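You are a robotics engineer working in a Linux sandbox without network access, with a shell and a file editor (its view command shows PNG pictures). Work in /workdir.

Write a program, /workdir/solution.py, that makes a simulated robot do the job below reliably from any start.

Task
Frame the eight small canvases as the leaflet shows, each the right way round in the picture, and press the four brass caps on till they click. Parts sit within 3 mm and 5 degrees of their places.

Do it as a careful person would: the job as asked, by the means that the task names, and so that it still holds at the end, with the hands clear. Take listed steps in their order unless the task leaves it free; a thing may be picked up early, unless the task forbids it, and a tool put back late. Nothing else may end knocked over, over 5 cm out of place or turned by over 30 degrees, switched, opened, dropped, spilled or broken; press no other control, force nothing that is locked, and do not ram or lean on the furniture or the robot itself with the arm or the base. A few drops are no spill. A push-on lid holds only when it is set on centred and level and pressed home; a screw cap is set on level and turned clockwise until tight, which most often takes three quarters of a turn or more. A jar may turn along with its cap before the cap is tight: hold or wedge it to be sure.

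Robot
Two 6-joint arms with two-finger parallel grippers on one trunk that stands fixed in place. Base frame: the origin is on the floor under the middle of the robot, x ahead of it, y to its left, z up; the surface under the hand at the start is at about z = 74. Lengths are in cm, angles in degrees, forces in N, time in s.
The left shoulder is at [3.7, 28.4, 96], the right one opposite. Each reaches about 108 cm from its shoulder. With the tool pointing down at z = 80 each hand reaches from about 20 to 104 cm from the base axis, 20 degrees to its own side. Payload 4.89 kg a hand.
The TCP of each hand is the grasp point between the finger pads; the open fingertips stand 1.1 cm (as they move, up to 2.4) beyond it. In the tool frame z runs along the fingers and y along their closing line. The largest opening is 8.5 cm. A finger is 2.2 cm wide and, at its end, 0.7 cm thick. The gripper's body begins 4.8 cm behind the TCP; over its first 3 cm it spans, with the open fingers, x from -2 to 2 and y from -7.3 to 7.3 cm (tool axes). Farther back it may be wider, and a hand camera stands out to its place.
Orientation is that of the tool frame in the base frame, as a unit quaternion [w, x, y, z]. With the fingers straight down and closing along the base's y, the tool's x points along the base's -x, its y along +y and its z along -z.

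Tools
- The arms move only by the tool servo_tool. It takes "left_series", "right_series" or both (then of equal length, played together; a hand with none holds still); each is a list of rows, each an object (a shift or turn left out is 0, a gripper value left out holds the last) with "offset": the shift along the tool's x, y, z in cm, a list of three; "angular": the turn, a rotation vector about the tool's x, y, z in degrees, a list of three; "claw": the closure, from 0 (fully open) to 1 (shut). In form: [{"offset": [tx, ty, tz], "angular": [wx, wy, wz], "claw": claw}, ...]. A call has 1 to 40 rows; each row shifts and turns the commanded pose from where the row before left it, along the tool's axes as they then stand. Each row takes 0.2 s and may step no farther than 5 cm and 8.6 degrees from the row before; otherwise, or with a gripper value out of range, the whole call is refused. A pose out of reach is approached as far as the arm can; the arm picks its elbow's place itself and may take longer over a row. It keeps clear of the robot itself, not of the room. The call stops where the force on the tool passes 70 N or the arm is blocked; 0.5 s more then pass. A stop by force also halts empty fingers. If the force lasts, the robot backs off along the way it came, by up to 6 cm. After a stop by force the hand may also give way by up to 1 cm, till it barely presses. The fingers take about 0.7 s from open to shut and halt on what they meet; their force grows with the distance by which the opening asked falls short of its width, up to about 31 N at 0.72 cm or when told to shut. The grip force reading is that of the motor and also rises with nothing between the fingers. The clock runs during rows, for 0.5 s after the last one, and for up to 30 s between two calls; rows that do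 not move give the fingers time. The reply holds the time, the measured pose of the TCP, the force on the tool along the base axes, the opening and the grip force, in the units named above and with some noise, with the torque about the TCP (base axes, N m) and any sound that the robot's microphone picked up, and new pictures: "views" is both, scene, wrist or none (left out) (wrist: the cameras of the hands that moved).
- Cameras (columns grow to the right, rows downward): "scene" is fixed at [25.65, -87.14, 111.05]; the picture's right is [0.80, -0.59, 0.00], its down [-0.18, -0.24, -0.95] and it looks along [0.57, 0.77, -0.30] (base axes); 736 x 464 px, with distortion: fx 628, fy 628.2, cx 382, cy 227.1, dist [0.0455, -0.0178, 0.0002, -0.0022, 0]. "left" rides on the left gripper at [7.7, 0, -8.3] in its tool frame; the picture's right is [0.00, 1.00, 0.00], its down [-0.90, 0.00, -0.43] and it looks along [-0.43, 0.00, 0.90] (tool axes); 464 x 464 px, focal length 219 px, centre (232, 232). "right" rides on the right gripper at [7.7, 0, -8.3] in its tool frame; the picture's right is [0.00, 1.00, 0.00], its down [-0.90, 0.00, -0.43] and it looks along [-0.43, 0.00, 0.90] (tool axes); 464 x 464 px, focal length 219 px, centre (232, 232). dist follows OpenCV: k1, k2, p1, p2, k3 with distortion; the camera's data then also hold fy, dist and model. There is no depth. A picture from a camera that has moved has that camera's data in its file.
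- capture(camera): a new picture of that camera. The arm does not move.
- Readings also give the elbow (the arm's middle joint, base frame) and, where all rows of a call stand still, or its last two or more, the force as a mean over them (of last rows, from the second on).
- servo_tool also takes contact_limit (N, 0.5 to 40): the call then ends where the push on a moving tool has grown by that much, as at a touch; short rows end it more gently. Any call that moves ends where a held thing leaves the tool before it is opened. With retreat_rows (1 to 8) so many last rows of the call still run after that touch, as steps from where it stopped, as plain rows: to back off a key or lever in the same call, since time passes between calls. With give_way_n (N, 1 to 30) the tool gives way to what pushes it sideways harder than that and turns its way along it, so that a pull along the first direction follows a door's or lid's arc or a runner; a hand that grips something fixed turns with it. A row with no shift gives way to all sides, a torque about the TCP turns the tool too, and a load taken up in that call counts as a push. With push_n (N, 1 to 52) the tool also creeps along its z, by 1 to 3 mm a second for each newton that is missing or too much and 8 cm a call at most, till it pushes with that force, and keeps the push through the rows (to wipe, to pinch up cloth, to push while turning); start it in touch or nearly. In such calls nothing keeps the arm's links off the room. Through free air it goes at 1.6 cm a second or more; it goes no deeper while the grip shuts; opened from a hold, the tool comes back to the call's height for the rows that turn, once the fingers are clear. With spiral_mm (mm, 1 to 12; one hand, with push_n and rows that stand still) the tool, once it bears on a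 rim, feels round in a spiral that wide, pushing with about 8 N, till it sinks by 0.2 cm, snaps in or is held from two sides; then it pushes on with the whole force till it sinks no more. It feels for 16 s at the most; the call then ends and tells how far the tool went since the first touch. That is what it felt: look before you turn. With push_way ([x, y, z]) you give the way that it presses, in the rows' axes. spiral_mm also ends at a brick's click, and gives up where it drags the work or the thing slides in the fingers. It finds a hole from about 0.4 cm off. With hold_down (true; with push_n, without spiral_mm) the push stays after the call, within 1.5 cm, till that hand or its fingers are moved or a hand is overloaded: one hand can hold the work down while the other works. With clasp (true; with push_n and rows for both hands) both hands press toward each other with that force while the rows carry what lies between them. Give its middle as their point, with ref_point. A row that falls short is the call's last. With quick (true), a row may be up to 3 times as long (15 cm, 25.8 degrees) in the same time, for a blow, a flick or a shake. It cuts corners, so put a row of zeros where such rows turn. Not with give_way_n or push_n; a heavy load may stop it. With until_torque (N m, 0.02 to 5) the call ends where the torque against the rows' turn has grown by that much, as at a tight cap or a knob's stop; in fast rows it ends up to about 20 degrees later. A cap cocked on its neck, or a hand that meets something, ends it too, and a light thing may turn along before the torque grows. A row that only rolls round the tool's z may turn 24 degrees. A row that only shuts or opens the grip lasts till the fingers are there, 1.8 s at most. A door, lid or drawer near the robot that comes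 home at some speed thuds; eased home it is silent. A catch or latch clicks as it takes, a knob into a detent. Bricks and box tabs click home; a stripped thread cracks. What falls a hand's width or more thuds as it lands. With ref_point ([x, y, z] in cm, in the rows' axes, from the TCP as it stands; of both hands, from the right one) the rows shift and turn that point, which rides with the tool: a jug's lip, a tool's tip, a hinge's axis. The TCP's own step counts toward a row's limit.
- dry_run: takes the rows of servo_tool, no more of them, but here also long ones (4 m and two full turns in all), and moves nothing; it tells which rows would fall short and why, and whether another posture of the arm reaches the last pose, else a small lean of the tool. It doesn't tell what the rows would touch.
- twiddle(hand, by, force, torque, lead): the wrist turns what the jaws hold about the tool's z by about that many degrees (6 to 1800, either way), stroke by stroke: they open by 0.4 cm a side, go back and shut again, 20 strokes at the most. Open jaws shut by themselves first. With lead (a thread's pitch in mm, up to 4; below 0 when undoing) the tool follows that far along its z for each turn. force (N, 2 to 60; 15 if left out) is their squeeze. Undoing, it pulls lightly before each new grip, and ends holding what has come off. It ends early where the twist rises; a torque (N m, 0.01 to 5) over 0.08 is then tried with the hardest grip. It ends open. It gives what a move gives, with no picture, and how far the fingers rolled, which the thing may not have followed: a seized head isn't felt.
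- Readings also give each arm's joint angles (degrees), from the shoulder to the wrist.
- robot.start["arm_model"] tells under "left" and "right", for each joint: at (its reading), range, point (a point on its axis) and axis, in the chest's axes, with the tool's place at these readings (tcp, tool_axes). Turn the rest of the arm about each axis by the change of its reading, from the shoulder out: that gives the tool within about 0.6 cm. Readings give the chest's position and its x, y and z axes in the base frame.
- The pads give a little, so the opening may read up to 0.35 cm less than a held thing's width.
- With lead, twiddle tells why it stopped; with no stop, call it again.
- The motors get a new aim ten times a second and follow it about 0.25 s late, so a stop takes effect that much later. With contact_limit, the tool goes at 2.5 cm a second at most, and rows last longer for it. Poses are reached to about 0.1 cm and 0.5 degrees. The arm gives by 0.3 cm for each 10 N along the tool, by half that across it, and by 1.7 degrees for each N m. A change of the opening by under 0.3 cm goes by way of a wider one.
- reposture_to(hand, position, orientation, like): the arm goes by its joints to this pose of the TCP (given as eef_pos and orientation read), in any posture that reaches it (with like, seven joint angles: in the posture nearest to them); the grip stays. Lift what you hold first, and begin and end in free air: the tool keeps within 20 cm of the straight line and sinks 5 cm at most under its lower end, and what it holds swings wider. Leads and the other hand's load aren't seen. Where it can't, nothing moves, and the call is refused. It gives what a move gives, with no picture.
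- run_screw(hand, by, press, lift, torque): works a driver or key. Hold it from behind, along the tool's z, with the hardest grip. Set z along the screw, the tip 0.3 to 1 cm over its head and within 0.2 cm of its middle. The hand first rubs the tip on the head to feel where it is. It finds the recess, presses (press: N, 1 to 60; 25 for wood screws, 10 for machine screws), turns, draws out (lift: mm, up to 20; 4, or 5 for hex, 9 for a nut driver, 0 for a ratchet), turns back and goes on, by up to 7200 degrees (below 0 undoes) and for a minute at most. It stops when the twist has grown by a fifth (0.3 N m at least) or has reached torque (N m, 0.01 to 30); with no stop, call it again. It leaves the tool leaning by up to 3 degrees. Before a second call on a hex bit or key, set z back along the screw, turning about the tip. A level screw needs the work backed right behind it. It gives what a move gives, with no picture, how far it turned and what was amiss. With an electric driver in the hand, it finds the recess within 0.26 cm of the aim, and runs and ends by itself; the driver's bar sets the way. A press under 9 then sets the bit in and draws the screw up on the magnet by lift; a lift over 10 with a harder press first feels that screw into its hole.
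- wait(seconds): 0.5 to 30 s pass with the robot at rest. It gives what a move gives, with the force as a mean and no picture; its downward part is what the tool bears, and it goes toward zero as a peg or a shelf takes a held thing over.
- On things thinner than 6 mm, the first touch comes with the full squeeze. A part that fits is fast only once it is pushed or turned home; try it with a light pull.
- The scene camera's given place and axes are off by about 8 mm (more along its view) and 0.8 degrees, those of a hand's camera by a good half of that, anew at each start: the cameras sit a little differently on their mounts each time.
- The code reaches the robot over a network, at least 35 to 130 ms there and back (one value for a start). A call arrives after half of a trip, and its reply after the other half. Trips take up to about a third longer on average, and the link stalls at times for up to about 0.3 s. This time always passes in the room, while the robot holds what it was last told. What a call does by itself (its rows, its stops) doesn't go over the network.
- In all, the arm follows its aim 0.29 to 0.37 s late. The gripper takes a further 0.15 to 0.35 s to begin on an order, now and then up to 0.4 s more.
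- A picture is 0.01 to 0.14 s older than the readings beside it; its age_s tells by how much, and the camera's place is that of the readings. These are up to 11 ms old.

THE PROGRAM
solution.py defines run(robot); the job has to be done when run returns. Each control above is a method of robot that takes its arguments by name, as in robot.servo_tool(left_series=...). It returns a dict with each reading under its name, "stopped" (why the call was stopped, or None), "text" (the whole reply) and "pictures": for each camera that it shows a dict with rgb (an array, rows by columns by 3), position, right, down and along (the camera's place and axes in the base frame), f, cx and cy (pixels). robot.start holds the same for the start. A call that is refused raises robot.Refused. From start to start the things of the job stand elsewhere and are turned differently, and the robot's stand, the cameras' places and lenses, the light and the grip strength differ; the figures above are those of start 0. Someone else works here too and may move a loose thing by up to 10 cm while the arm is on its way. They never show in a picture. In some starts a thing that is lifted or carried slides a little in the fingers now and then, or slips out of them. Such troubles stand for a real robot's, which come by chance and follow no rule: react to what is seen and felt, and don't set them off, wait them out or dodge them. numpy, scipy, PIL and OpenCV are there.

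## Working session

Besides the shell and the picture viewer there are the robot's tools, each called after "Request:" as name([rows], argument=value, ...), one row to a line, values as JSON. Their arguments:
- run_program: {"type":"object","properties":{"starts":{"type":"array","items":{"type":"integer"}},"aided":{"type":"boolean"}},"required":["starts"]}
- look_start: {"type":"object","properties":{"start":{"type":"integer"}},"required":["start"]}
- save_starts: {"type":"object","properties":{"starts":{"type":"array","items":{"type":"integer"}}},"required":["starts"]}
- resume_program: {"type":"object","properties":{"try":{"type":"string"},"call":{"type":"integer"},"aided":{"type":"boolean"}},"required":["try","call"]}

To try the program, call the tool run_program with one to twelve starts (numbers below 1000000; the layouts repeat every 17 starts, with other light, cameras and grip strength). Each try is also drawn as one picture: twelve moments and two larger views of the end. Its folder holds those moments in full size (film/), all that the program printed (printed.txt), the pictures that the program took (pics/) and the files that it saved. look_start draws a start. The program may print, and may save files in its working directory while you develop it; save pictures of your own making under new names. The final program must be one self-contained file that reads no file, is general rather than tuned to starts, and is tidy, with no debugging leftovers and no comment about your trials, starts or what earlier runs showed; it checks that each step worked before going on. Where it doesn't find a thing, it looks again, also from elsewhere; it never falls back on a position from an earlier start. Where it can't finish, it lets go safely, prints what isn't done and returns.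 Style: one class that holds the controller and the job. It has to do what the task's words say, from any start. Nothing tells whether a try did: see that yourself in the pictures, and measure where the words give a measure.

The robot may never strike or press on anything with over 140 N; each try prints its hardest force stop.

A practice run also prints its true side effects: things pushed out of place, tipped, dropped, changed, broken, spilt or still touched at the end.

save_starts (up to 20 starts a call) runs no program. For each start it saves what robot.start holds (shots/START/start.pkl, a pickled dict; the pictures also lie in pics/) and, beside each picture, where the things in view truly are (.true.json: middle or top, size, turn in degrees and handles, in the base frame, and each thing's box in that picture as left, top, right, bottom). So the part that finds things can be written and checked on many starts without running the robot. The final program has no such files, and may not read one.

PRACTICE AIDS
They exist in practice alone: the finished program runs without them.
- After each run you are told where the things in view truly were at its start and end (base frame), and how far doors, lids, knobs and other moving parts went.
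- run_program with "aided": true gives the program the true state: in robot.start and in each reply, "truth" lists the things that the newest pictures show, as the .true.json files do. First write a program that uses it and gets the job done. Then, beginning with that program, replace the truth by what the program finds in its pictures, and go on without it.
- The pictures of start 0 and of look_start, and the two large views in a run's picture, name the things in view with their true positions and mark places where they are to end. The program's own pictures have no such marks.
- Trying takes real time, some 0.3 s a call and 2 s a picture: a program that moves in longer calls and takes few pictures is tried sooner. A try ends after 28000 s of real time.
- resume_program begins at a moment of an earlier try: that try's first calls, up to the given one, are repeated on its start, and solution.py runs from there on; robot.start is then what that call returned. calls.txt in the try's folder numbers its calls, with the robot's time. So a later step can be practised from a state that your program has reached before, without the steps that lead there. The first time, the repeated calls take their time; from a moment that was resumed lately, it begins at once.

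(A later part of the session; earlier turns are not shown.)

```bash
cd /workdir/dev; cat c_vis.py
```

```text
# ---------------------------------------------------------------- pictures

def project(view, points):
    """Pixels and depths of points in the base frame."""
    local = carried(inverse(view.pose), points)
    depth = np.maximum(local[..., 2], 0.05)
    return local[..., :2] / depth[..., None] * view.focal + view.centre, depth


def rays_through(view, pixels):
    """Base-frame rays of unit depth."""
    local = np.concatenate([(pixels - view.centre) / view.focal, np.ones_like(pixels[..., :1])], -1)
    return local @ view.pose[:3, :3].T


def sample(image, pixels):
    return cv2.remap(image, np.clip(pixels, -99, 999).astype(np.float32), None, cv2.INTER_LINEAR)


def clear_of_hand(view):
    """1 where the picture shows the room, 0 where it shows the gripper or its own border."""
    mask = np.zeros(view.image.shape[:2], np.float32)
    mask[2:385, 2:-2] = 1
    half, tip = view.gap / 2, fingertip(view.gap)
    pad = corners((-1.2, half - 0.04, tip - 4.2), (1.2, half + 1.6, tip + 0.15))
    links = np.r_[corners((-1.7, half, tip - 4.3), (1.7, 7.3, tip - 4.1)),
                  corners((-1.7, min(half, 0.45 + half / 2), -5.0), (1.7, 7.3, -4.8))]
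    for points, side in product((pad, links), (-1, 1)):
        pixels = project(view, carried(view.tool, points * (1, side, 1)))[0]
        cv2.fillConvexPoly(mask, cv2.convexHull(np.int32(pixels.round())), 0)
    return mask


def cast(eye, rays, things, own=None, owners=None):
    """Depth and paint of what each ray meets first. A ray passes through its own solid."""
    depth = np.full(len(rays), np.inf)
    paint = np.tile(PAINTS['table'], (len(rays), 1))
    for thing in things:
        start = carried(inverse(thing.pose), eye)
        way = rays @ thing.pose[:3, :3] + 1e-9
        first, second = (thing.low[:, None] - start) / way, (thing.high[:, None] - start) / way
        enter, leave = np.minimum(first, second).max(2), np.maximum(first, second).min(2)
        enter[(enter > leave) | (enter < 0)] = np.inf
        if thing is own:
            enter[owners, np.arange(len(rays))] = np.inf
        nearer = enter.min(0) < depth
        depth[nearer] = enter.min(0)[nearer]
        paint[nearer] = thing.paints[enter.argmin(0)[nearer]]
    return depth, paint


def outline(view, thing, others):
    """The thing's visible outline: points, pixels, outward normals and expected colour steps."""
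    eye = view.pose[:3, 3]
    points = carried(thing.pose, thing.ridges[:, 0])
    along, first, second = (thing.ridges[:, 1:] @ thing.pose[:3, :3].T).transpose(1, 0, 2)
    sight = points - eye
    pixels, depth = project(view, points)
    keep = ((sight * first).sum(1) * (sight * second).sum(1) < 0) & (depth > 2)
    keep &= sample(view.clear, pixels[None])[0] > 0.99
    points, pixels, depth, along, first, second, sight, owners = (
        values[keep] for values in (points, pixels, depth, along, first, second, sight, thing.owners))
    if not len(points):
        return points, pixels, pixels, points
    across = np.cross(along, sight)
    across *= np.sign((across * (first + second)).sum(1))[:, None]
    normals = unit((across @ view.pose[:3, :3])[:, :2])
    in_hole = owners < 0
    owners = np.maximum(owners, 0)
    hits = [cast(eye, rays_through(view, pixels + out * normals), [thing] + others, thing, owners)
            for out in (0.0, 1.0, 3.5, -3.5)]
    behind = np.where(in_hole[:, None], PAINTS['hole'], hits[1][1])
    steps = behind - thing.paints[owners]
    keep = (hits[0][0] > depth - 0.15) & (hits[3][0] > depth - 1.5)
    keep &= np.linalg.norm(steps, axis=1) > 0.15
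    keep &= in_hole | (hits[1][1] == hits[2][1]).all(1)
    keep &= (sample(view.clear, np.array([pixels - 3 * normals, pixels + 3 * normals])) > 0.99).all(0)
    shade = (~in_hole * steps.mean(1))[:, None]
    steps = np.stack([steps - share * shade for share in SHADE_IGNORED[thing.kind]], 1)
    return points[keep], pixels[keep], normals[keep], unit(steps[keep])


def edge_offsets(view, pixels, normals, steps, reach):
    """How far along its normal each expected edge really lies, and how strong it is."""
    out = np.arange(-reach - 2.25, reach + 2.3, 0.5)
    lines = pixels[:, None] + normals[:, None] * out[:, None]
    sideways = (normals[:, ::-1] * (1, -1))[:, None]
    profile = sum(sample(view.image, lines + k * sideways) for k in (-1, 0, 1)) / 3
    clear = sample(view.clear, lines) > 0.99
    rise = np.einsum('nkc,nsc->nks', profile[:, 3:] - profile[:, :-3], steps).max(2)
    rise *= clear[:, 3:] & clear[:, :-3]
    out = (out[3:] + out[:-3]) / 2
    peak = (rise * np.exp(-0.5 * (out / reach) ** 2) * (abs(out) <= reach)).argmax(1)
    strength = rise[np.arange(len(rise)), peak]
    weight = np.maximum(rise - 0.5 * strength[:, None], 0) * (abs(out - out[peak, None]) <= 1.5)
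    return (weight @ out) / (weight.sum(1) + 1e-9), strength


def pixel_slopes(view, pose, points, normals):
    """How a thing's points move along normals in the picture with its pose and the camera's."""
    local = carried(inverse(view.pose), points)
    slope = np.c_[normals, -(normals * local[:, :2]).sum(1) / local[:, 2]] * view.focal / local[:, 2:]
    own_slope = slope @ view.pose[:3, :3].T @ pose[:3, :3]
    return np.c_[own_slope, np.radians(np.cross(carried(inverse(pose), points), own_slope)),
                 -slope, -np.radians(np.cross(local, slope))]


def edge_terms(view, thing, others, reach):
    """Offsets of a thing's outline in a picture, with their weights and slopes."""
    points, pixels, normals, steps = outline(view, thing, others)
    if not len(points):
        return np.zeros(0), np.zeros(0), np.zeros((0, 12))
    offsets, strength = edge_offsets(view, pixels, normals, steps, reach)
    return offsets, ramp(strength, 0.015, 0.05), pixel_slopes(view, thing.pose, points, normals)


def face_points(cells):
    """The points of a canvas's face at (column, row) of a grid of 1 mm cells."""
    return np.insert((cells - (25, 37.5)) * (0.1, -0.1), 2, CANVAS[2], axis=-1)


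def face_seen(view, pose, margin=0):
    """A canvas's face as the picture shows it at this pose, and where it is in clear view."""
    cells = np.dstack(np.meshgrid(np.arange(-margin, 51.0 + margin), np.arange(-margin, 76.0 + margin)))
    pixels = project(view, carried(pose, face_points(cells)))[0]
    return np.log(np.maximum(sample(view.image, pixels), 0) + 0.15), sample(view.clear, pixels) > 0.99


def brush_terms(view, canvas, others, reach):
    """Offsets of patches of a canvas's known brushwork in a picture, with weights and slopes."""
    reach = int(reach)
    (known, known_clear), (seen, clear) = canvas.face, face_seen(view, canvas.pose, reach)
    known, seen = (face - cv2.GaussianBlur(face, (0, 0), 2.5) for face in (known, seen))
    cells, shifts, scores = [], [], []
    for row, column in product(range(3, 61, 7), range(3, 36, 8)):
        patch = np.s_[row:row + 13, column:column + 13]
        if known_clear[patch].all() and clear[reach:, reach:][patch].all():
            around = seen[row:row + 13 + 2 * reach, column:column + 13 + 2 * reach]
            match = cv2.matchTemplate(around, known[patch], cv2.TM_CCOEFF_NORMED)
            _, score, _, peak = cv2.minMaxLoc(cv2.resize(match, None, fx=5, fy=5, interpolation=cv2.INTER_LANCZOS4))
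            cells.append((column + 6, row + 6))
            shifts.append((np.array(peak) - 2) / 5 - reach)
            scores.append(score)
    cells, shifts = np.reshape(cells, (-1, 2)), np.reshape(shifts, (-1, 2))
    points, found = (carried(canvas.pose, face_points(where)) for where in (cells, cells + shifts))
    offsets = project(view, found)[0] - project(view, points)[0]
    slopes = pixel_slopes(view, canvas.pose, points.repeat(2, 0), np.tile(np.eye(2), (len(points), 1)))
    return offsets.ravel(), ramp(np.repeat(scores, 2), 0.4, 0.7), slopes


def robust_step(offsets, weights, slopes, reach, drift, slack):
    """One Gauss-Newton step that discounts stray edges and keeps the drift within the slack."""
    prior = 1 / np.square(slack)
    step = np.zeros(len(slack))
    for scale in (1.0, 0.5, 0.25, 0.25):
        trust = weights / (1 + ((offsets - slopes @ step) / (scale * reach)) ** 2) ** 2
        normal = slopes.T @ (slopes * trust[:, None]) + np.diag(prior)
        step = np.linalg.solve(normal, slopes.T @ (trust * offsets) - prior * drift)
    return step, np.sqrt(np.diag(np.linalg.inv(normal)))


def fit_model(thing, start, views, others, slack, reaches, terms_of=edge_terms):
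    """Moves a model from a starting pose till it matches the pictures.

    The result tells the pose, which share of what should be visible was found (support), how
    many points should be visible (seen) and how uncertain the pose remains (spread).
    """
    model = SimpleNamespace(**vars(thing))
    model.pose = start
    for reach in reaches:
        terms = [terms_of(view, model, others, reach) for view in views]
        offsets, weights, slopes = (np.concatenate(values) for values in zip(*terms))
        step, spread = robust_step(offsets, weights, slopes[:, :6], reach,
                                   step_between(start, model.pose), slack)
        model.pose = model.pose @ stepped(step)
    found = (abs(offsets - slopes[:, :6] @ step) < 1.2) & (weights > 0.3)
    ways = unit(slopes[:, :2])
    sides = [sign * ways[:, axis] > 0.8 for axis in (0, 1) for sign in (-1, 1)]
    worst = min([found[side].mean() for side in sides if side.sum() >= 6], default=0.0)
    return SimpleNamespace(pose=model.pose, support=(found.sum() / max(len(found), 1) + worst) / 2,
                           seen=len(found), spread=spread)


def resemblance(canvas, pose, view):
    """How well the face seen at a pose matches the canvas's share of the sketch, up to 1."""
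    face, clear = face_seen(view, pose)
    clear = np.pad(np.float32(clear[2:-2, 2:-2]), 2)[..., None]

    def pattern(logs):
        fine, coarse = (cv2.GaussianBlur(logs * clear, (0, 0), width)
                        / (cv2.GaussianBlur(clear, (0, 0), width)[..., None] + 1e-6) for width in (2.5, 12))
        return unit(((fine - coarse) * clear).ravel())

    return pattern(face) @ pattern(np.log(cv2.resize(canvas.sketch, face.shape[1::-1]) + 0.15))


def likeness(image, kind):
    """What a search for this kind of thing looks at: -1 to 1, or the hues for a canvas."""
    red, green, blue = image.transpose(2, 0, 1)
    if kind == 'canvas':
        return np.dstack([red - green, (red + green) / 2 - blue, 0.5 * (image.mean(2) - 0.6)])
    if kind == 'board':
        return 2 * ramp(image.min(2), 0.65, 0.45) - 1
    hue = (green - blue) / np.maximum(red - blue, 0.02)
    hue_fits = ramp(hue, 0.5, 0.6) if kind == 'cap' else ramp(hue, 0.25, 0.35) * ramp(hue, 0.8, 0.7)
    return 2 * ramp((red - blue) / (red + 0.1), 0.17, 0.3) * hue_fits - 1


def top_view(views, kind, grid, heights):
    """Likeness on a level grid: the least over the heights, mostly from the nearest pictures."""
    total, weights = 0.0, 1e-6
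    for view in views:
        image = np.float32(likeness(view.image, kind))
        pixels = [project(view, grid + (0, 0, height))[0] for height in heights]
        clear = np.min([sample(view.clear, layer) for layer in pixels], 0) > 0.99
        weight = (clear * (30 / np.linalg.norm(grid - view.pose[:3, 3], axis=2)) ** 8)[..., None]
        total = total + weight * np.atleast_3d(np.min([sample(image, layer) for layer in pixels], 0))
        weights = weights + weight
    return np.float32(total / weights)


def level_grid(window, cell, level):
    (x0, x1), (y0, y1) = window
    return np.dstack(np.meshgrid(np.arange(x0, x1, cell), np.arange(y0, y1, cell), [level], indexing='ij'))


def sightings(thing, views, window, level, count=6):
    """The poses on a level, best first, at which the pictures look most like the thing."""
    length, width, height = thing.size
    cell = 0.25 if thing.kind == 'cap' else 0.5
    grid = level_grid(window, cell, level)
    heights = [height] if thing.kind == 'canvas' else [0.2, height / 2, height - 0.2]
    top = top_view(views, thing.kind, grid, heights)
    span = np.ceil((np.hypot(length, width) / 2 + 1) / cell) * cell
    around = level_grid([(-span, span + cell / 2)] * 2, cell, 0.0)
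    yaws = {'cap': [0], 'canvas': range(0, 360, 10)}.get(thing.kind, range(0, 180, 2))
    scores = []
    for yaw in yaws:
        x, y, _ = carried(flat(yaw=-yaw), around).transpose(2, 0, 1)
        beyond = np.maximum(abs(x) - length / 2, abs(y) - width / 2)
        if thing.kind == 'cap':
            beyond = np.hypot(x, y) - length / 2
        inside, border = np.float32(beyond < -0.1), np.float32((beyond > 0.3) & (beyond < 1.2))
        if thing.kind == 'canvas':
            cells = np.dstack([(x / length + 0.5) * 10 - 0.5, (0.5 - y / width) * 15 - 0.5])
            hues = sample(likeness(thing.sketch, 'canvas'), np.clip(cells, 0, (9, 14))) * inside[..., None]
            match = sum(cv2.filter2D(top[..., k], -1, hues[..., k], borderType=0) for k in range(3))
            power = cv2.filter2D(np.square(top).sum(2), -1, inside, borderType=0)
            scores.append(2 * match / (power + np.square(hues).sum()))
        else:
            stress = np.where(abs(x) > length / 2 - 1.2, 0.6 * length / width, 1.0).clip(1)
            kernel = sum(sign * stress * area / (stress * area).sum()
                         for sign, area in ((1, inside), (-1, border)))
            scores.append(cv2.filter2D(top, -1, kernel / 2, borderType=0))
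    best, turn = np.max(scores, 0), np.argmax(scores, 0)
    peaks = np.argwhere((best >= cv2.dilate(best, np.ones((7, 7)))) & (best > 0.3))
    peaks = sorted(map(tuple, peaks), key=lambda peak: -best[peak])[:count]
    return [flat(*grid[peak], yaws[turn[peak]]) for peak in peaks]


def table_outline(views):
    """The outline of the largest white, level area."""
    grid = level_grid(ROOM, 0.5, TABLE)
    white = np.uint8(top_view(views, 'board', grid, [0.0])[..., 0] < -0.5)
    white = cv2.morphologyEx(white, cv2.MORPH_OPEN, np.ones((3, 3)))
    contours, _ = cv2.findContours(white, cv2.RETR_EXTERNAL, cv2.CHAIN_APPROX_SIMPLE)
    hull = cv2.convexHull(max(contours, key=cv2.contourArea))[:, 0]
    return ConvexHull(grid[hull[:, 1], hull[:, 0], :2]).equations


def standing_points(views):
    """Points well above the table on which three neighbouring pictures agree: the leaflets."""
    patch = np.dstack(np.meshgrid(np.arange(-4.0, 5), np.arange(-4.0, 5))).reshape(-1, 2)
    depths = 1 / np.linspace(1 / 18, 1 / 62, 150)
    found = [np.zeros((0, 3))]
    for view in views:
        grey = view.image.mean(2)
        pixels = cv2.goodFeaturesToTrack(grey, 250, 0.03, 5, mask=cv2.erode(np.uint8(view.clear), np.ones((9, 9))))
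        if pixels is None:
            continue
        wanted = sample(grey, pixels + patch)
        wanted = unit(wanted - wanted.mean(1, keepdims=True))
        points = view.pose[:3, 3] + rays_through(view, pixels) * depths[:, None]
        scores = []
        for other in sorted(views, key=lambda v: np.linalg.norm(v.pose[:3, 3] - view.pose[:3, 3]))[1:5]:
            there = project(other, points)[0]
            seen = sample(other.image.mean(2), (there[:, :, None] + patch).reshape(len(points), -1, 2))
            seen = seen.reshape(*points.shape[:2], -1)
            match = np.einsum('ndp,np->nd', unit(seen - seen.mean(2, keepdims=True)), wanted)
            match = cv2.dilate(np.float32(match), np.ones((1, 3)))
            scores.append(match * (sample(other.clear, there) > 0.99))
        agreed = np.sort(scores, 0)[-2]
        found.append(points[np.arange(len(points)), agreed.argmax(1)][agreed.max(1) > 0.75])
    points = np.concatenate(found)
    points = points[points[:, 2] > TABLE + 3]
    return points[cKDTree(points).query_ball_point(points, 2.5, return_length=True) >= 4]
```

```bash
cd /workdir/dev; cat d_ctl.py
```

```text
class Framer:
    """Drives both arms and does the job. A step that fails raises RuntimeError and is tried anew."""

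    def __init__(self, robot):
        self.robot = robot
        self.reading = robot.start
        self.arms = {hand: arm_measures(robot.start, hand) for hand in SIDES}
        self.aim = {hand: self.tool(hand) for hand in SIDES}
        self.mount = {hand: np.eye(4) for hand in SIDES}
        self.white = {}
        self.working = None
        self.held = None
        self.table = None
        self.standing = np.zeros((0, 3))
        self.board = new_board()
        self.parts = ([new_canvas(colour) for colour in LAYING]
                      + [new_rail(name) for name in RAILS for _ in range(2)]
                      + [new_cap() for _ in PINS])

    # ------------------------------------------------------------ moving

    def tool(self, hand):
        w, x, y, z = self.reading[f'{hand}_orientation']
        return framed(self.reading[f'{hand}_eef_pos'], Rotation.from_quat([x, y, z, w]).as_matrix())

    def gap(self, hand):
        return self.reading[f'{hand}_finger_gap']

    def servo(self, hand, poses, gap=None, still=0, **options):
        """Runs the tool through the poses and tells why it was stopped, if it was."""
        steps = [step_between(a, b) for a, b in zip([self.aim[hand]] + poses, poses)]
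        rows = [{'offset': step[:3].tolist(), 'angular': step[3:].tolist()} for step in steps]
        rows += [{} for _ in range(still)]
        if gap is not None:
            rows[0]['claw'] = float(np.clip(1 - gap / OPEN, 0, 1))
        for first in range(0, len(rows), 40):
            wanted = {key: value for key, value in options.items()
                      if key != 'views' or first + 40 >= len(rows)}
            self.reading = self.robot.servo_tool(**{f'{hand}_series': rows[first:first + 40]}, **wanted)
            if self.reading['stopped']:
                break
        self.follow(hand, poses[-1] if poses else self.aim[hand], np.abs(steps + [np.zeros(6)]).sum(0))
        if self.held:
            self.held.part.pose = self.tool(hand) @ self.held.seat
            if self.gap(hand) < self.held.width - 0.45 or 'left the tool' in (self.reading['stopped'] or ''):
                self.held = None
                raise RuntimeError('it slipped out of the fingers')
        return self.reading['stopped']

    def follow(self, hand, goal, travelled):
        """Keeps track of the commanded pose, from which the next rows count.

        Short moves end with a fresh small error, so their readings correct the belief in part.
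        """
        error = step_between(goal, self.tool(hand))
        if self.reading['stopped'] or abs(error[:3]).max() > 0.6 or abs(error[3:]).max() > 1.5:
            self.aim[hand] = self.tool(hand)
            return
        shares = [0.0 if amount < least else 0.35 if amount < 4 else 1.0
                  for amount, least in ((travelled[:3].sum(), 0.1), (travelled[3:].sum(), 0.5))]
        self.aim[hand] = goal @ stepped(error * np.repeat(shares, 3))

    def go(self, hand, goal, pace=4.5, **options):
        return self.servo(hand, path(self.arms[hand], self.aim[hand], goal, pace), **options)

    def grip(self, hand, gap):
        self.servo(hand, [], gap, still=1)

    def travel(self, hand, goal, gap=None, look=False):
        """Goes to a pose through free air, nearer to the robot where the straight way won't do."""
        self.use(hand)
        arm, start = self.arms[hand], self.aim[hand]
        cloud = self.cloud(self.held and self.held.part)
        routes = []
        for pull in (0, 4, 8, 14, 22):
            inner = [flat(*(pull * unit((arm.base - pose[:3, 3]) * (1, 1, 0)))) @ pose
                     for pose in (start, goal)]
            stops = [start, *(inner if pull else []), goal]
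            poses = [pose for a, b in zip(stops, stops[1:]) for pose in path(arm, a, b)]
            trouble = sum(max(0.3 - posture(arm, pose)[0], 0)
                          + max(1.0 - self.room_for(pose, self.gap(hand), self.gap(hand), cloud), 0)
                          for pose in poses[:-1])
            routes.append((trouble + pull / 100, poses))
            if not trouble:
                break
        poses = min(routes, key=lambda route: route[0])[1]
        return self.arrive(hand, poses, gap, look)

    def arrive(self, hand, poses, gap=None, look=False):
        """Runs through poses that should be free; with look, returns the picture from the last."""
        options = {'still': 2, 'views': 'wrist'} if look else {}
        if self.servo(hand, poses, gap, **options):
            raise RuntimeError('the arm was stopped on its way')
        return self.view(hand, self.reading['pictures'][hand]) if look else None

    def move(self, hand, goal, gap=None, look=False, pace=3.0):
        return self.arrive(hand, path(self.arms[hand], self.aim[hand], goal, pace), gap, look)

    def use(self, hand):
        """Makes way for this hand by parking the other."""
        if self.working not in (None, hand):
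            self.park(self.working)
        self.working = hand

    def park(self, hand):
        self.working = hand
        if self.aim[hand][2, 3] < TABLE + 14:
            self.move(hand, backed(self.aim[hand], 5))
        self.travel(hand, pointing(56, 52 * SIDES[hand], TABLE + 26), OPEN)
        self.working = None

    # ------------------------------------------------------------ free space

    def others(self, thing=None):
        """The board and the loose parts, as far as their poses are known."""
        return [other for other in [self.board] + self.parts
                if other is not thing and other.pose is not None and other.place is None]

    def cloud(self, without=None):
        """Points on all that stands on the table. The leaflets get a wide berth."""
        margins = corners((-2, -2.5, -2), (2, 2.5, 2))
        return np.concatenate([carried(other.pose, other.skin) for other in self.others(without)]
                              + [(self.standing[:, None] + margins).reshape(-1, 3)])

    def room_for(self, tool, least, most, cloud):
        """The least distance between the gripper at a pose and the cloud."""
        near = cloud[(abs(cloud - backed(tool, 5)[:3, 3]) < (15, 15, 9.5)).all(1)]
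        points = carried(inverse(tool), near)
        points[:, 1] = abs(points[:, 1])
        return distance_to_boxes(points, *gripper_boxes(least, most))

    def table_margin(self, points):
        return -(points[:, :2] @ self.table[:, :2].T + self.table[:, 2]).max()

    def footing(self, thing, pose, cloud):
        """A thing's distance, lying at a pose, from the cloud and from the table's edge."""
        low, high = thing.size * (-0.5, -0.5, -99), thing.size * (0.5, 0.5, 99)
        return (distance_to_boxes(carried(inverse(pose), cloud), low[None], high[None]),
                self.table_margin(carried(pose, slab(thing.size))))

    # ------------------------------------------------------------ seeing

    def view(self, hand, picture):
        """A picture, scaled to a white table, with the pose of the camera that took it."""
        rgb = np.float32(picture['rgb'])
        if hand not in self.white:
            colours = rgb[:250].reshape(-1, 3)
            level = colours.min(1)
            self.white[hand] = np.median(colours[level > 0.75 * np.percentile(level, 95)], 0)
        axes = np.array([picture['right'], picture['down'], picture['along']]).T
        axes = Rotation.from_matrix(axes).as_matrix()
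        tool = framed(self.tool(hand)[:3, 3], axes @ np.linalg.inv(CAMERA_AXES))
        view = SimpleNamespace(
            hand=hand, image=rgb / self.white[hand], gap=self.gap(hand), tool=tool,
            given=framed(carried(tool, CAMERA), axes), focal=picture['f'],
            centre=np.array([picture['cx'], picture['cy']]) - 0.5)
        view.pose = view.given @ self.mount[hand]
        view.clear = clear_of_hand(view)
        return view

    def survey(self, hand, x, lean):
        """A row of pictures over one hand's half of the table, from the outside in."""
        return [self.travel(hand, camera_at(x, SIDES[hand] * y, TABLE + 34, 0, lean), OPEN, True)
                for y in (56, 43, 30, 17, 5)]

    def calibrate(self, hand, views):
        """Finds how the camera really sits on the hand, from pictures of the board from all round."""
        x, y = self.board.pose[:2, 3]
        side, around = SIDES[hand], []
        for yaw, lean, height in ((0, 0, 26), (-65, 10, 21), (-25, -18, 19), (55, -5, 17),
                                  (110, -25, 21), (145, -25, 16)):
            for back in range(2, 20, 3):
                tool = flat(x - back, y + side * back / 2) @ camera_at(0, 0, TABLE + height, side * yaw, lean)
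                if posture(self.arms[hand], tool)[0] > 1:
                    around.append(self.travel(hand, tool, OPEN, True))
                    break
        start, mount = self.board.pose, np.eye(4)
        slack = np.r_[LYING, 1, 1, 1, 1.5, 1.5, 1.5]
        for reach in (14, 12, 10, 8, 6, 4, 3, 2, 2, 2):
            terms = [edge_terms(view, self.board, [], reach) for view in around]
            drift = np.r_[step_between(start, self.board.pose), step_between(np.eye(4), mount)]
            step, _ = robust_step(*(np.concatenate(values) for values in zip(*terms)), reach, drift, slack)
            self.board.pose, mount = self.board.pose @ stepped(step[:6]), mount @ stepped(step[6:])
            for view in around + views:
                view.pose = view.given @ mount
        self.mount[hand] = mount
        return fit_model(self.board, self.board.pose, around, [], STEADY, [2]).support > 0.85

    def check(self, thing, start, views, slack=LYING, off=0.8):
        """The thing's pose near a starting pose, or None if the pictures don't show it there."""
        views = sorted(views, key=lambda view: np.linalg.norm(view.pose[:3, 3] - start[:3, 3]))[:4]
        reach = np.clip(off * views[0].focal / np.linalg.norm(views[0].pose[:3, 3] - start[:3, 3]), 3, 14)
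        fit = fit_model(thing, start, views, self.others(thing), slack, np.geomspace(reach, 2, 5).round())
        if fit.seen < 12 or fit.spread[:2].max() > 0.12:
            return None
        if thing.kind != 'canvas':
            return fit.pose if fit.support > (0.7 if thing.kind == 'cap' else 0.62) else None
        best = max(views, key=lambda view: face_seen(view, fit.pose)[1].mean().round(1))
        right, reversed_ = (resemblance(thing, fit.pose @ flat(yaw=turn), best) for turn in (0, 180))
        return fit.pose if fit.support > 0.45 and right > max(0.45, reversed_ + 0.15) else None

    def find(self, thing, views, window=ROOM):
        """Looks for a thing in pictures that were taken; sets its pose if it is there."""
        rivals = [other for other in self.others(thing) if other.kind in (thing.kind, 'board')]
        for start in sightings(thing, views, window, TABLE, 12):
            if self.table_margin(start[None, :3, 3]) < -3:
                continue
            if thing is self.board and start[:3, 0] @ thing.pose[:3, 0] < 0:
                start = start @ flat(yaw=180)
            if any(distance_to_boxes(carried(inverse(rival.pose), start[None, :3, 3]), *slab(rival.size)[[[0], [7]]]) < 0.5
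                   for rival in rivals):
                continue
            for shift in (0, 1.5, -1.5) if thing.kind == 'rail' else (0,):
                pose = self.check(thing, start @ flat(shift), views)
                if pose is not None:
                    thing.pose = pose
                    return True
        return False

    def search(self, thing, hand):
        """Looks for a thing round where it last was, then over the whole table."""
        if thing.pose is not None:
            x, y = thing.pose[:2, 3]
            window = ((x - 18, x + 18), (y - 18, y + 18))
            views = [self.overlook(hand, x, y + side) for side in (-6, 6)]
            if self.find(thing, views, window):
                return
        for x, lean in SURVEYS:
            if self.find(thing, [view for side in SIDES for view in self.survey(side, x, lean)]):
                return
        raise RuntimeError('it is nowhere to be seen')

    def overlook(self, hand, x, y, height=27.0):
        """A picture of a spot from as nearly above it as the arm can."""
        for back in range(5, 60, 3):
            way = unit(np.array([x, y]) - self.arms[hand].base[:2])
            lean = np.clip(np.degrees(np.arctan2(back, height)) - 15, 0, 30)
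            tool = camera_at(*((x, y) - back * way), TABLE + height, np.degrees(np.arctan2(*way[::-1])), lean)
            if posture(self.arms[hand], tool)[0] > 1 and self.room_for(tool, OPEN, OPEN, self.cloud()) > 3:
                break
        return self.travel(hand, tool, None if self.held else OPEN, True)

    def track_board(self, view):
        """Brings the board's pose up to date; False if it isn't where it was."""
        others = [other for other in self.others(self.board)
                  if np.linalg.norm(other.pose[:2, 3] - view.tool[:2, 3]) < 32]
        for slack, reaches in ((2 * STEADY, (5, 4, 3, 2, 2)), (8 * STEADY, (14, 10, 6, 4, 2, 2))):
            fit = fit_model(self.board, self.board.pose, [view], others, slack, reaches)
            if fit.seen < 10:
                return True
            if fit.support > 0.6:
                self.board.pose = fit.pose
                return True
        return False

    def take_stock(self):
        """Surveys the table, calibrates both cameras and finds all the parts."""
        for hand in SIDES:
            self.park(hand)
        for x, lean in SURVEYS:
            rows = {hand: self.survey(hand, x, lean) for hand in SIDES}
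            views = rows['left'] + rows['right']
            self.board.pose, = sightings(self.board, views, ROOM, TABLE, 1) or [None]
            if self.board.pose is not None and all(self.calibrate(hand, rows[hand]) for hand in ('right', 'left')):
                break
        else:
            raise RuntimeError('the board was not found')
        self.table = table_outline(views)
        points = standing_points(views)
        self.standing = points[(abs(carried(inverse(self.board.pose), points)) > (17, 13, 99)).any(1)]
        for part in self.parts:
            self.find(part, views)
```

```bash
cd /workdir/dev; cat e_job.py; cat dbg.py; cat exp.py
```

```text
    # ------------------------------------------------------------ planning

    def places(self, part):
        """The free places for a part, as poses on the board."""
        level = BOARD[2]
        if part.kind == 'canvas':
            free = [flat(*SLOTS[COLOURS.index(part.name)], level)]
        elif part.name == 'long rail':
            free = [flat(0, side * PINS[0][1], level) for side in (1, -1)]
        elif part.name == 'short rail':
            free = [flat(side * PINS[0][0], 0, level, 90) for side in (1, -1)]
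        else:
            free = [flat(x, y, level + RAILS['long rail'][2]) for x, y in PINS]
        taken = [other.place for other in self.parts if other.name == part.name and other.place is not None]
        return [place for place in free if all(np.linalg.norm((place - t)[:2, 3]) > 1 for t in taken)]

    def holds(self, part, pose, cloud=None, placing=False):
        """For each hand and style, the cheapest grip that works on the part at a pose."""
        best = {}
        for hand, grip in product(SIDES, grips(part)):
            tool = pose @ grip.tool
            cost = grip.cost / 2 + strain(self.arms[hand], tool)
            key = (hand, grip.style)
            if cost >= best.get(key, (np.inf,))[0] or (placing and grip.rolled):
                continue
            if cloud is not None:
                opening = grip.width + 0.5 if placing else grip.opening
                room = self.room_for(tool, grip.width, opening, cloud)
                cost += np.inf if room < 0.1 else 0.0 if placing else 3 * max(0.9 - room, 0)
            if cost < best.get(key, (np.inf,))[0]:
                best[key] = (cost, grip)
        return best

    def plan(self, part):
        """Chooses hand and grip, and a place on the board or else a spot for a new grip."""
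        cloud = self.cloud(part)
        picks = self.holds(part, part.pose, cloud)
        if not picks:
            raise RuntimeError('no grip reaches it')
        settings = [(self.holds(part, self.board.pose @ place, cloud, True), place)
                    for place in self.places(part)]
        settings = [(options, place) for options, place in settings if options]
        if not settings:
            raise RuntimeError('its place is out of reach')
        direct = [(picks[key][0] + options[key][0], key, place)
                  for options, place in settings for key in options if key in picks]
        cost, key, place = min(direct, key=lambda entry: entry[0], default=(np.inf, None, None))
        first = min(picks, key=lambda way: picks[way][0])
        options = min((options for options, _ in settings), key=lambda o: min(c for c, _ in o.values()))
        if cost > picks[first][0] + min(c for c, _ in options.values()) + 4.5:
            spot = self.stopover(part, first, options, cloud)
            if spot is not None:
                return SimpleNamespace(hand=first[0], grip=picks[first][1], place=None, spot=spot)
        if key is None:
            raise RuntimeError('no way to bring it to its place')
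        return SimpleNamespace(hand=key[0], grip=picks[key][1], place=place, spot=None)

    def stopover(self, part, way, onward, cloud):
        """A free spot where a part held one way can be laid down and taken up another way."""
        hand, style = way
        seats = grips(part)
        arriving = [grip for grip in seats if grip.style == style]
        leaving = sorted(((cost + grip.cost / 2, side, grip) for (side, kept), (cost, _) in onward.items()
                          for grip in seats if grip.style == kept), key=lambda entry: entry[0])[:12]
        ground = np.unique(np.round(cloud * (1, 1, 0)), axis=0)
        best, lowest = None, np.inf
        for x, y, yaw in product(range(66, 92, 3), range(-54, 58, 3),
                                 [0] if part.kind == 'cap' else range(0, 360, 30)):
            spot = flat(x, y, TABLE, yaw)
            cost = np.linalg.norm((spot - part.pose)[:2, 3]) / 40
            if cost >= lowest:
                continue
            room, margin = self.footing(part, spot, ground[(abs(ground[:, :2] - (x, y)) < 20).all(1)])
            if room < 2 or margin < 2:
                continue
            cost += max(4.5 - room, 0) + max(5 - margin, 0) / 2
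            cost += min(strain(self.arms[hand], spot @ grip.tool) for grip in arriving)
            if cost < lowest:
                cost += min(rest + strain(self.arms[side], spot @ grip.tool) for rest, side, grip in leaving)
            if cost < lowest:
                best, lowest = spot, cost
        return best

    def board_station(self):
        """Where the board can slide to, past the loose parts, so that both arms reach it best."""
        ground = np.unique(np.round(self.cloud(self.board) * (2, 2, 0)) / 2, axis=0)
        start = self.board.pose
        least = min(1.0, self.footing(self.board, start, ground)[0] - 0.2)

        def effort(pose):
            return sum(max(np.linalg.norm((carried(pose, (*point, 0)) - self.arms[hand].base)[:2]) - 89, 0) ** 2
                       for hand, points in (('left', SLOTS), ('right', PINS)) for point in points) / 30

        stations = []
        for dx, dy, turn in product(range(-16, 1), range(-10, 11), range(-24, 25, 4)):
            pose = flat(dx, dy) @ start @ flat(yaw=turn)
            margin = self.table_margin(carried(pose, slab(BOARD)))
            if margin > 2 or not (dx or dy or turn):
                cost = effort(pose) + max(6 - margin, 0) ** 2 / 4 + np.hypot(dx, dy) / 10 + abs(turn) / 20
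                stations.append((cost + bool(dx or dy or turn), dx, dy, turn))
        for _, dx, dy, turn in sorted(stations):
            poses = (flat(s * dx, s * dy) @ start @ flat(yaw=s * turn) for s in np.linspace(1, 0.1, 10))
            if all(self.footing(self.board, pose, ground)[0] > least for pose in poses):
                return flat(dx, dy) @ start @ flat(yaw=turn)
        return start

    # ------------------------------------------------------------ handling

    def draw_board_near(self):
        """Slides the board, held by one of its blocks, to where it is easy to work on."""
        for _ in range(3):
            station = self.board_station()
            if np.allclose(station, self.board.pose):
                return
            choices = []
            for hand, (x, y), yaw, lean in product(SIDES, SLOTS, (90, 270), (0, -12, 12)):
                seat = backed(pointing(x, y, BOARD[2] + 0.12 + abs(lean) / 50, yaw, lean), fingertip(BLOCK[0]))
                cost = sum(strain(self.arms[hand], pose @ seat) for pose in (self.board.pose, station))
                choices.append((cost + abs(x) / 3 + abs(lean) / 12 + (hand != self.working) / 2, hand, seat))
            _, hand, seat = min(choices, key=lambda choice: choice[0])
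            if not (self.track_board(self.travel(hand, backed(self.board.pose @ seat, 9), BLOCK[0] + 1.4, True))
                    and self.track_board(self.move(hand, backed(self.board.pose @ seat, 2), look=True))):
                self.move(hand, backed(self.aim[hand], 6))
                self.search(self.board, hand)
                continue
            gripped = not self.go(hand, self.board.pose @ seat, 0.4, contact_limit=5)
            if gripped:
                self.grip(hand, 0)
                gripped = abs(self.gap(hand) - BLOCK[0]) < 0.4
            if gripped:
                self.go(hand, station @ seat, 0.6, contact_limit=15)
                self.board.pose = levelled(self.tool(hand) @ inverse(seat), TABLE)
            self.grip(hand, BLOCK[0] + 1.2)
            if not self.track_board(self.move(hand, backed(self.aim[hand], 11), look=True)):
                self.search(self.board, hand)

    def spot_again(self, part, view):
        """Finds a loose part in a new picture; True if it is still about where it was."""
        before = part.pose
        pose = self.check(part, before, [view])
        if pose is None:
            self.move(view.hand, backed(self.aim[view.hand], 6))
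            self.search(part, view.hand)
            return False
        part.pose = pose @ flat(yaw=yaw_of(before) - yaw_of(pose)) if part.kind == 'cap' else pose
        return np.linalg.norm((pose - before)[:2, 3]) < 0.8

    def pick(self, part):
        """Takes up a part, looking at it twice on the way down, and returns the plan for it."""
        for _ in range(5):
            plan = self.plan(part)
            hand, grip = plan.hand, plan.grip
            if not self.spot_again(part, self.travel(hand, backed(part.pose @ grip.tool, 9), grip.opening, True)):
                continue
            view = self.move(hand, backed(part.pose @ grip.tool, part.size[2] + 0.6), look=True)
            if self.spot_again(part, view):
                break
        else:
            raise RuntimeError('it keeps moving')
        if part.kind == 'canvas':
            part.face = face_seen(view, part.pose)
        tool = part.pose @ grip.tool
        self.move(hand, backed(tool, part.size[2]))
        if self.go(hand, tool, 0.4, contact_limit=5):
            raise RuntimeError('the fingers met something')
        self.grip(hand, 0)
        if abs(self.gap(hand) - grip.width) > 0.35:
            raise RuntimeError('the fingers did not close on it')
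        error = step_between(tool, self.tool(hand)) * (1, 0, 1, 0, 1, 0)
        seat = inverse(grip.tool @ stepped(error))
        self.held = SimpleNamespace(part=part, seat=seat, width=grip.width, style=grip.style, hand=hand)
        return plan

    def carry(self, goal):
        """Lifts the held part clear of the pins and brings it over a pose; returns that pose.

        A rail or a cap is turned whichever way suits the arm.
        """
        held, arm = self.held, self.arms[self.held.hand]
        cloud = self.cloud(held.part)
        turns = {'canvas': [0], 'rail': [0, 180], 'cap': range(0, 360, 5)}[held.part.kind]

        def cost(pose):
            tool = pose @ inverse(held.seat)
            return (min(strain(arm, tool), 50 - posture(arm, tool)[0])
                    + 30 * max(0.2 - self.room_for(tool, held.width, held.width + 0.5, cloud), 0))

        goal = min((goal @ flat(yaw=turn) for turn in turns), key=cost)
        height = TABLE + PIN_TOP + (1.5 if held.part.kind == 'cap' else 0.8)
        self.move(held.hand, raised(self.aim[held.hand], max(height - held.part.pose[2, 3], 0)), pace=1.5)
        self.travel(held.hand, raised(goal, height - goal[2, 3]) @ inverse(held.seat))
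        return goal

    def gauge(self, view):
        """Measures how the held part sits in the fingers, between whose pads it may have slid."""
        held = self.held
        part, start = held.part, view.tool @ held.seat
        across = abs(held.seat[1, :3]) > 0.5
        sliding = np.r_[~across, across]
        if part.kind == 'canvas':
            fit = fit_model(part, start, [view], [], np.where(sliding, (0.6, 0.6, 0.6, 6, 6, 6), 0.2),
                            (12, 6, 3, 2), brush_terms)
            fit.pose = start @ stepped(step_between(start, fit.pose) * sliding)
        else:
            firm, slid = (fit_model(part, start, [view], self.others(part), slack, reaches) for slack, reaches
                          in zip(IN_HAND[part.kind], ((6, 4, 3, 2, 2), (20, 14, 10, 6, 4, 2, 2))))
            fit = slid if slid.support > firm.support + 0.1 else firm
        if fit.support > 0.6:
            held.seat = inverse(view.tool) @ fit.pose
            part.pose = fit.pose
        return fit.support > 0.6

    def let_go(self):
        """Opens the fingers, backs off and returns a picture from there."""
        held, self.held = self.held, None
        self.grip(held.hand, min(held.width + 0.4, OPEN))
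        self.move(held.hand, backed(self.aim[held.hand], 2.5), pace=1.2)
        return self.move(held.hand, backed(self.aim[held.hand], 8), look=True)

    def lay_down(self, spot):
        held = self.held
        spot = self.carry(spot)
        self.gauge(self.move(held.hand, raised(spot, 1.5) @ inverse(held.seat), look=True))
        self.move(held.hand, raised(spot, 1.0) @ inverse(held.seat))
        self.go(held.hand, raised(spot, -0.6) @ inverse(held.seat), 0.15, contact_limit=2.5)
        self.let_go()
        held.part.pose = spot

    def line_up(self, goal):
        """Brings the held part to a pose close by, and again with a small swing if it lands askew."""
        held = self.held
        tool = goal @ inverse(held.seat)
        self.move(held.hand, tool)
        for _ in range(6):
            if np.radians(abs(step_between(goal, held.part.pose)[5])) * held.part.size[0] < 0.06:
                return
            self.arrive(held.hand, [raised(tool, 0.12) @ flat(yaw=0.7), tool])

    def take_aim(self, place, height):
        """Measures the held part and the board in one picture; False if the board has moved.

        A rail or cap is held a little outside the frame for it, where it hides no edge.
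        """
        held = self.held
        tool = raised(self.board.pose @ place, height) @ inverse(held.seat)
        outward = self.board.pose[:3, :2] @ unit(place[:2, 3])
        tools = [flat(*(out * outward)) @ tool for out in (3.5, 2.5) if held.part.kind != 'canvas']
        view = self.move(held.hand, next((pose for pose in tools if posture(self.arms[held.hand], pose)[0] > 0.3),
                                         tool), look=True)
        self.gauge(view)
        return self.track_board(view)

    def fit(self, place):
        """Brings the held part over its place, lines it up by sight and lowers it home by feel."""
        held = self.held
        hand, part = held.hand, held.part
        place = inverse(self.board.pose) @ self.carry(self.board.pose @ place)
        entry = BLOCK[2] if part.kind == 'canvas' else PIN_TOP - place[2, 3] - part.low[0, 2]
        for attempt in range(8):
            if not self.take_aim(place, entry + 0.8 + part.low[0, 2]):
                self.move(hand, raised(self.aim[hand], 6))
                self.search(self.board, hand)
                self.carry(self.board.pose @ place)
                continue
            radius, angle = 0.05 * np.sqrt(max(attempt - 1, 0)), 2.4 * attempt
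            goal = flat(radius * np.cos(angle), radius * np.sin(angle)) @ self.board.pose @ place
            self.move(hand, raised(goal, entry + 0.8 + part.low[0, 2]) @ inverse(held.seat))
            self.line_up(raised(goal, entry + 0.4))
            if self.press(goal) if part.kind == 'cap' else self.lower(goal, entry):
                return place
            self.move(hand, raised(goal, entry + 0.8 + part.low[0, 2]) @ inverse(held.seat), pace=0.5)
        raise RuntimeError('it would not go home')

    def lower(self, goal, entry):
        """Lowers the held part over its block or pins; True if it got to the bottom.

        A rail whose end rests on a pin pushes back too little to stop the hand, but twists it.
        """
        held = self.held
        tool = goal @ inverse(held.seat)
        if self.go(held.hand, raised(tool, entry - 0.5), 0.09, contact_limit=4):
            return False
        if held.part.kind == 'rail' and abs(self.reading[f'{held.hand}_torque'] @ tool[:3, 1]) > 0.19:
            return False
        self.go(held.hand, raised(tool, -0.5), 0.2, contact_limit=5)
        return held.part.pose[2, 3] - goal[2, 3] < 0.4

    def press(self, goal):
        held = self.held
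        tool = goal @ inverse(held.seat)
        self.go(held.hand, raised(tool, -0.3), 0.08, contact_limit=3)
        self.go(held.hand, raised(tool, -1.3), 0.1, contact_limit=30)
        return 'click' in self.reading['text']

    def accept(self, part, place, view):
        """Checks by sight that a part that was let go sits in its place, and notes it as fitted."""
        self.track_board(view)
        if part.kind != 'cap':
            fit = fit_model(part, self.board.pose @ place, [view], self.others(part), SEATED, (6, 4, 2, 2),
                            brush_terms if part.kind == 'canvas' else edge_terms)
            if fit.support < 0.5:
                raise RuntimeError('it is not in its place')
            place = levelled(inverse(self.board.pose) @ fit.pose, place[2, 3])
        part.place = place
        self.board = new_board(self.board.pose, [other for other in self.parts if other.place is not None])

    def recover(self):
        hand = self.working
        if self.held:
            way = (hand, self.held.style)
            self.lay_down(self.stopover(self.held.part, way, {way: (0.0, None)}, self.cloud(self.held.part)))
        if hand and self.aim[hand][2, 3] < TABLE + 11:
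            self.grip(hand, max(self.gap(hand), 1) + 0.8)
            self.move(hand, backed(self.aim[hand], 8))

    def mount_part(self, part):
        for _ in range(6):
            try:
                if part.pose is None:
                    self.search(part, self.working)
                plan = self.pick(part)
                if plan.spot is not None:
                    self.lay_down(plan.spot)
                    continue
                place = self.fit(plan.place)
                self.accept(part, place, self.let_go())
                return True
            except RuntimeError as trouble:
                print(f'{part.name}: {trouble}')
                self.recover()
        return False

    def work(self):
        self.take_stock()
        self.board.pose = self.board.pose @ flat(yaw=0 if self.board.pose[0, 1] > 0 else 180)
        self.draw_board_near()
        for part in self.parts:
            if part.place is None and not self.mount_part(part):
                break
        self.park(self.working)


def run(robot):
    Framer(robot).work()
"""dev wrapper: logs what the Framer does"""
import os; os.environ['OMP_NUM_THREADS']='1'; os.environ['OPENBLAS_NUM_THREADS']='1'
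import sys,pickle,time,traceback,copy
import src
from src import *
def P(T):
    if T is None: return 'None'
    return '(%.2f %.2f %.2f y%.2f t%.1f)'%(*T[:3,3],yaw_of(T),tilt_of(T))
def V(v): return '['+' '.join(('%.2f'%x).replace('-0.00','0').replace('0.00','0').replace('0.','.') if abs(x)<10 else '%.1f'%x for x in v)+']'
class Dbg(Framer):
    def __init__(s,robot):
        s.f=open('log.txt','w',buffering=1); s.n=0; s.nv=0; s.views=[]; s.depth=0; s.t0=time.time()
        super().__init__(robot)
        me=s
        def w(thing,start,*a,**k):
            r=fit_model(thing,start,*a,**k)
            if me.loud and not(r.support>.85 and abs(step_between(start,r.pose)[:3]).max()<.08 and abs(step_between(start,r.pose)[3:]).max()<.3): me.log('    fit','brush' if len(a)>4 else '',thing.name,'v%d'%a[0][0].id,'sup %.2f'%r.support,'n',r.seen,'d',V(step_between(start,r.pose)))
            return r
        src.fit_model=w
        s.loud=False
    def log(s,*a): print('%4.0f #%d'%(s.reading['t'],s.n),*a,file=s.f)
    def truth(s,part):
        T=[t for t in s.reading.get('truth') or [] if t['name'].split()[0]==part.name.split()[0] or (part.name=='cap' and 'cap' in t['name']) or (part.name=='board' and 'board' in t['name'])]
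        if not T or part.pose is None: return ''
        t=min(T,key=lambda t:np.hypot(*(np.array(t['centre'][:2])-part.pose[:2,3]))); return 'TRUE %s z%.1f y%s t%s'%(t['centre'][:2],t['foot_top_z'][0],t['yaw'],t['tilt'])
    def servo(s,hand,poses,gap=None,still=0,**k):
        s.n+=(len(poses)+still+39)//40
        try: return super().servo(hand,poses,gap,still,**k)
        finally:
            L=s.reading
            extra=[l[:150] for l in L['text'].split('\n') if l and not l.startswith(('t:','left_','right_','chest','left joints','right joints','truth'))]
            err=step_between(poses[-1],s.tool(hand)) if poses else np.zeros(6)
            if ('contact_limit' in k and s.held) or 'push_n' in k or extra or abs(err[:3]).max()>.5 or gap==0 or abs(err[3:]).max()>1:
                s.log('  servo',*['%s%s'%(a[0],b) for a,b in k.items() if a!='views'],'left %.2f'%(s.tool(hand)[2,3]-poses[-1][2,3]) if poses else '','err',V(err),'F',V(L.get(hand+'_mean force',L[hand+'_wrist_force'])),'T',V(L[hand+'_torque']),'gap',s.gap(hand),*['TOUCH' if 'as much as' in e else e for e in extra])
    def view(s,hand,pic):
        v=super().view(hand,pic); v.id=s.nv; s.nv+=1
        d={k:x for k,x in vars(v).items() if k not in('image','clear')}; d.update(rgb=np.array(pic['rgb']),white=s.white[hand],call=s.n,truth=s.reading.get('truth'),things=[(t.name,t.pose,t.place) for t in [s.board]+s.parts],held=s.held and (s.parts.index(s.held.part) if False else [i for i,p in enumerate(s.parts) if p is s.held.part][0],s.held.seat,getattr(s.held.part,'face',None)))
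        os.makedirs('views',exist_ok=True); pickle.dump(d,open('views/%03d.pkl'%v.id,'wb'))
        return v
    def state(s): return {k:v for k,v in vars(s).items() if k in('mount','white','working','held','table','standing','board','parts','aim','arms')}
    def calibrate(s,h,v):
        r=super().calibrate(h,v); s.log('calib',h,r,V(step_between(np.eye(4),s.mount[h])),P(s.board.pose),s.truth(s.board)); return r
    def take_stock(s):
        super().take_stock(); s.log('stock; standing',len(s.standing),'missing',[p.name for p in s.parts if p.pose is None]); s.loud=True
        pickle.dump(s.state(),open('stock.pkl','wb'))
    def board_station(s):
        r=super().board_station(); s.log('station',P(s.board.pose),'->',P(r)); return r
    def plan(s,part):
        t=time.time(); r=super().plan(part); s.log('plan',part.name,P(part.pose),r.hand,r.grip.style,'place',P(r.place),'spot',P(r.spot),'%.1fs'%(time.time()-t)); return r
    def search(s,t,*a):
        s.log('SEARCH',t.name,P(t.pose),s.truth(t)); r=super().search(t,*a); s.log('found',t.name,P(t.pose),s.truth(t)); return r
    def let_go(s,*a,**k):
        p=s.held.part; s.log('let go',P(inverse(s.board.pose)@p.pose)); r=super().let_go(*a,**k); s.log('released',p.name,P(p.pose),s.truth(p),'board',P(s.board.pose)); return r
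    def recover(s,*a):
        s.log('RECOVER',repr(sys.exc_info()[1])); return super().recover(*a)
    def mount_part(s,part):
        s.log('=====',part.name); pickle.dump(s.state(),open('state_%d.pkl'%s.n,'wb')); return super().mount_part(part)
def run(robot):
    d=Dbg(robot)
    try:
        import exp; getattr(exp,'go',lambda d:d.work())(d)
    except Exception: d.log(traceback.format_exc()); print(traceback.format_exc()[-200:])
    d.log('END real %.0fs cpu %.0fs'%(time.time()-d.t0,time.process_time()))
from src import *
from dbg import V,P
def trial(d,part,offs):
    plan=d.pick(part); held=d.held; hand=held.hand
    place=inverse(d.board.pose)@d.carry(d.board.pose@plan.place); entry=PIN_TOP-place[2,3]-part.low[0,2]; hi=entry+.8+part.low[0,2]
    end=np.sign(carried(inverse(held.seat),(5,0,0))[0])*(part.size[0]/2-1)
    for dx,near,far in offs:
        d.take_aim(place,hi); ideal=d.board.pose@place
        goal=ideal@flat(dx,(near+far)/2,0,np.degrees((near-far)/(2*end)))
        d.move(hand,raised(goal,hi)@inverse(held.seat)); d.line_up(raised(goal,entry+.4))
        def errs(): 
            e=carried(inverse(ideal)@part.pose,[(end,0,part.low[0,2]),(-end,0,part.low[0,2])]); return '%.2f %.2f %.2f z %.2f %.2f'%(e[0,0]-end,e[0,1],e[1,1],*(e[:,2]-entry-part.low[0,2]))
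        tool=goal@inverse(held.seat)
        r=d.go(hand,raised(tool,entry-.5),.09,contact_limit=4)
        d.log('EXP',dx,near,far,'|',errs(),'STOP' if r else '','Tp %.2f'%(d.reading[hand+'_torque']@tool[:3,1]),'Tz %.2f'%d.reading[hand+'_torque'][2],'F',V(d.reading[hand+'_wrist_force']@ideal[:3,:3]))
        d.move(hand,raised(goal,hi)@inverse(held.seat),pace=.5)
    place=d.fit(plan.place); d.accept(part,place,d.let_go())
def cap(d,part):
    plan=d.pick(part); held=d.held; hand=held.hand
    place=inverse(d.board.pose)@d.carry(d.board.pose@plan.place); entry=PIN_TOP-place[2,3]
    d.take_aim(place,entry+.8); goal=d.board.pose@place; tool=goal@inverse(held.seat)
    d.move(hand,raised(tool,entry+.8)); d.move(hand,raised(tool,entry+.3))
    for k,z in enumerate(np.arange(entry,-1.4,-.15)):
        d.servo(hand,[raised(tool,z)],still=3); F=d.reading[hand+'_mean force']
        d.log('CAP cmd %.2f'%z,V(step_between(goal,part.pose)[:3]),'F',V(F))
        if F[2]>33: break
    d.accept(part,place,d.let_go())
def go(d):
    d.take_stock(); d.board.pose = d.board.pose @ flat(yaw=0 if d.board.pose[0, 1] > 0 else 180); d.draw_board_near()
    A=[(0,0,0),(0,0,.1),(0,0,-.1),(0,.1,0),(0,-.1,0),(.1,0,0),(-.1,0,0),(0,0,.2),(0,0,-.2),(0,.2,0),(0,-.2,0),(.2,0,0),(-.2,0,0)]
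    for k in range(8,12):
        if (k==8 and d.board.pose[1,3]<0) or (k==10 and d.board.pose[1,3]>=0): trial(d,d.parts[k],A)
        else: d.mount_part(d.parts[k])
    for k in range(12,16): d.log('=====cap'); cap(d,d.parts[k])
    d.park(d.working)
```

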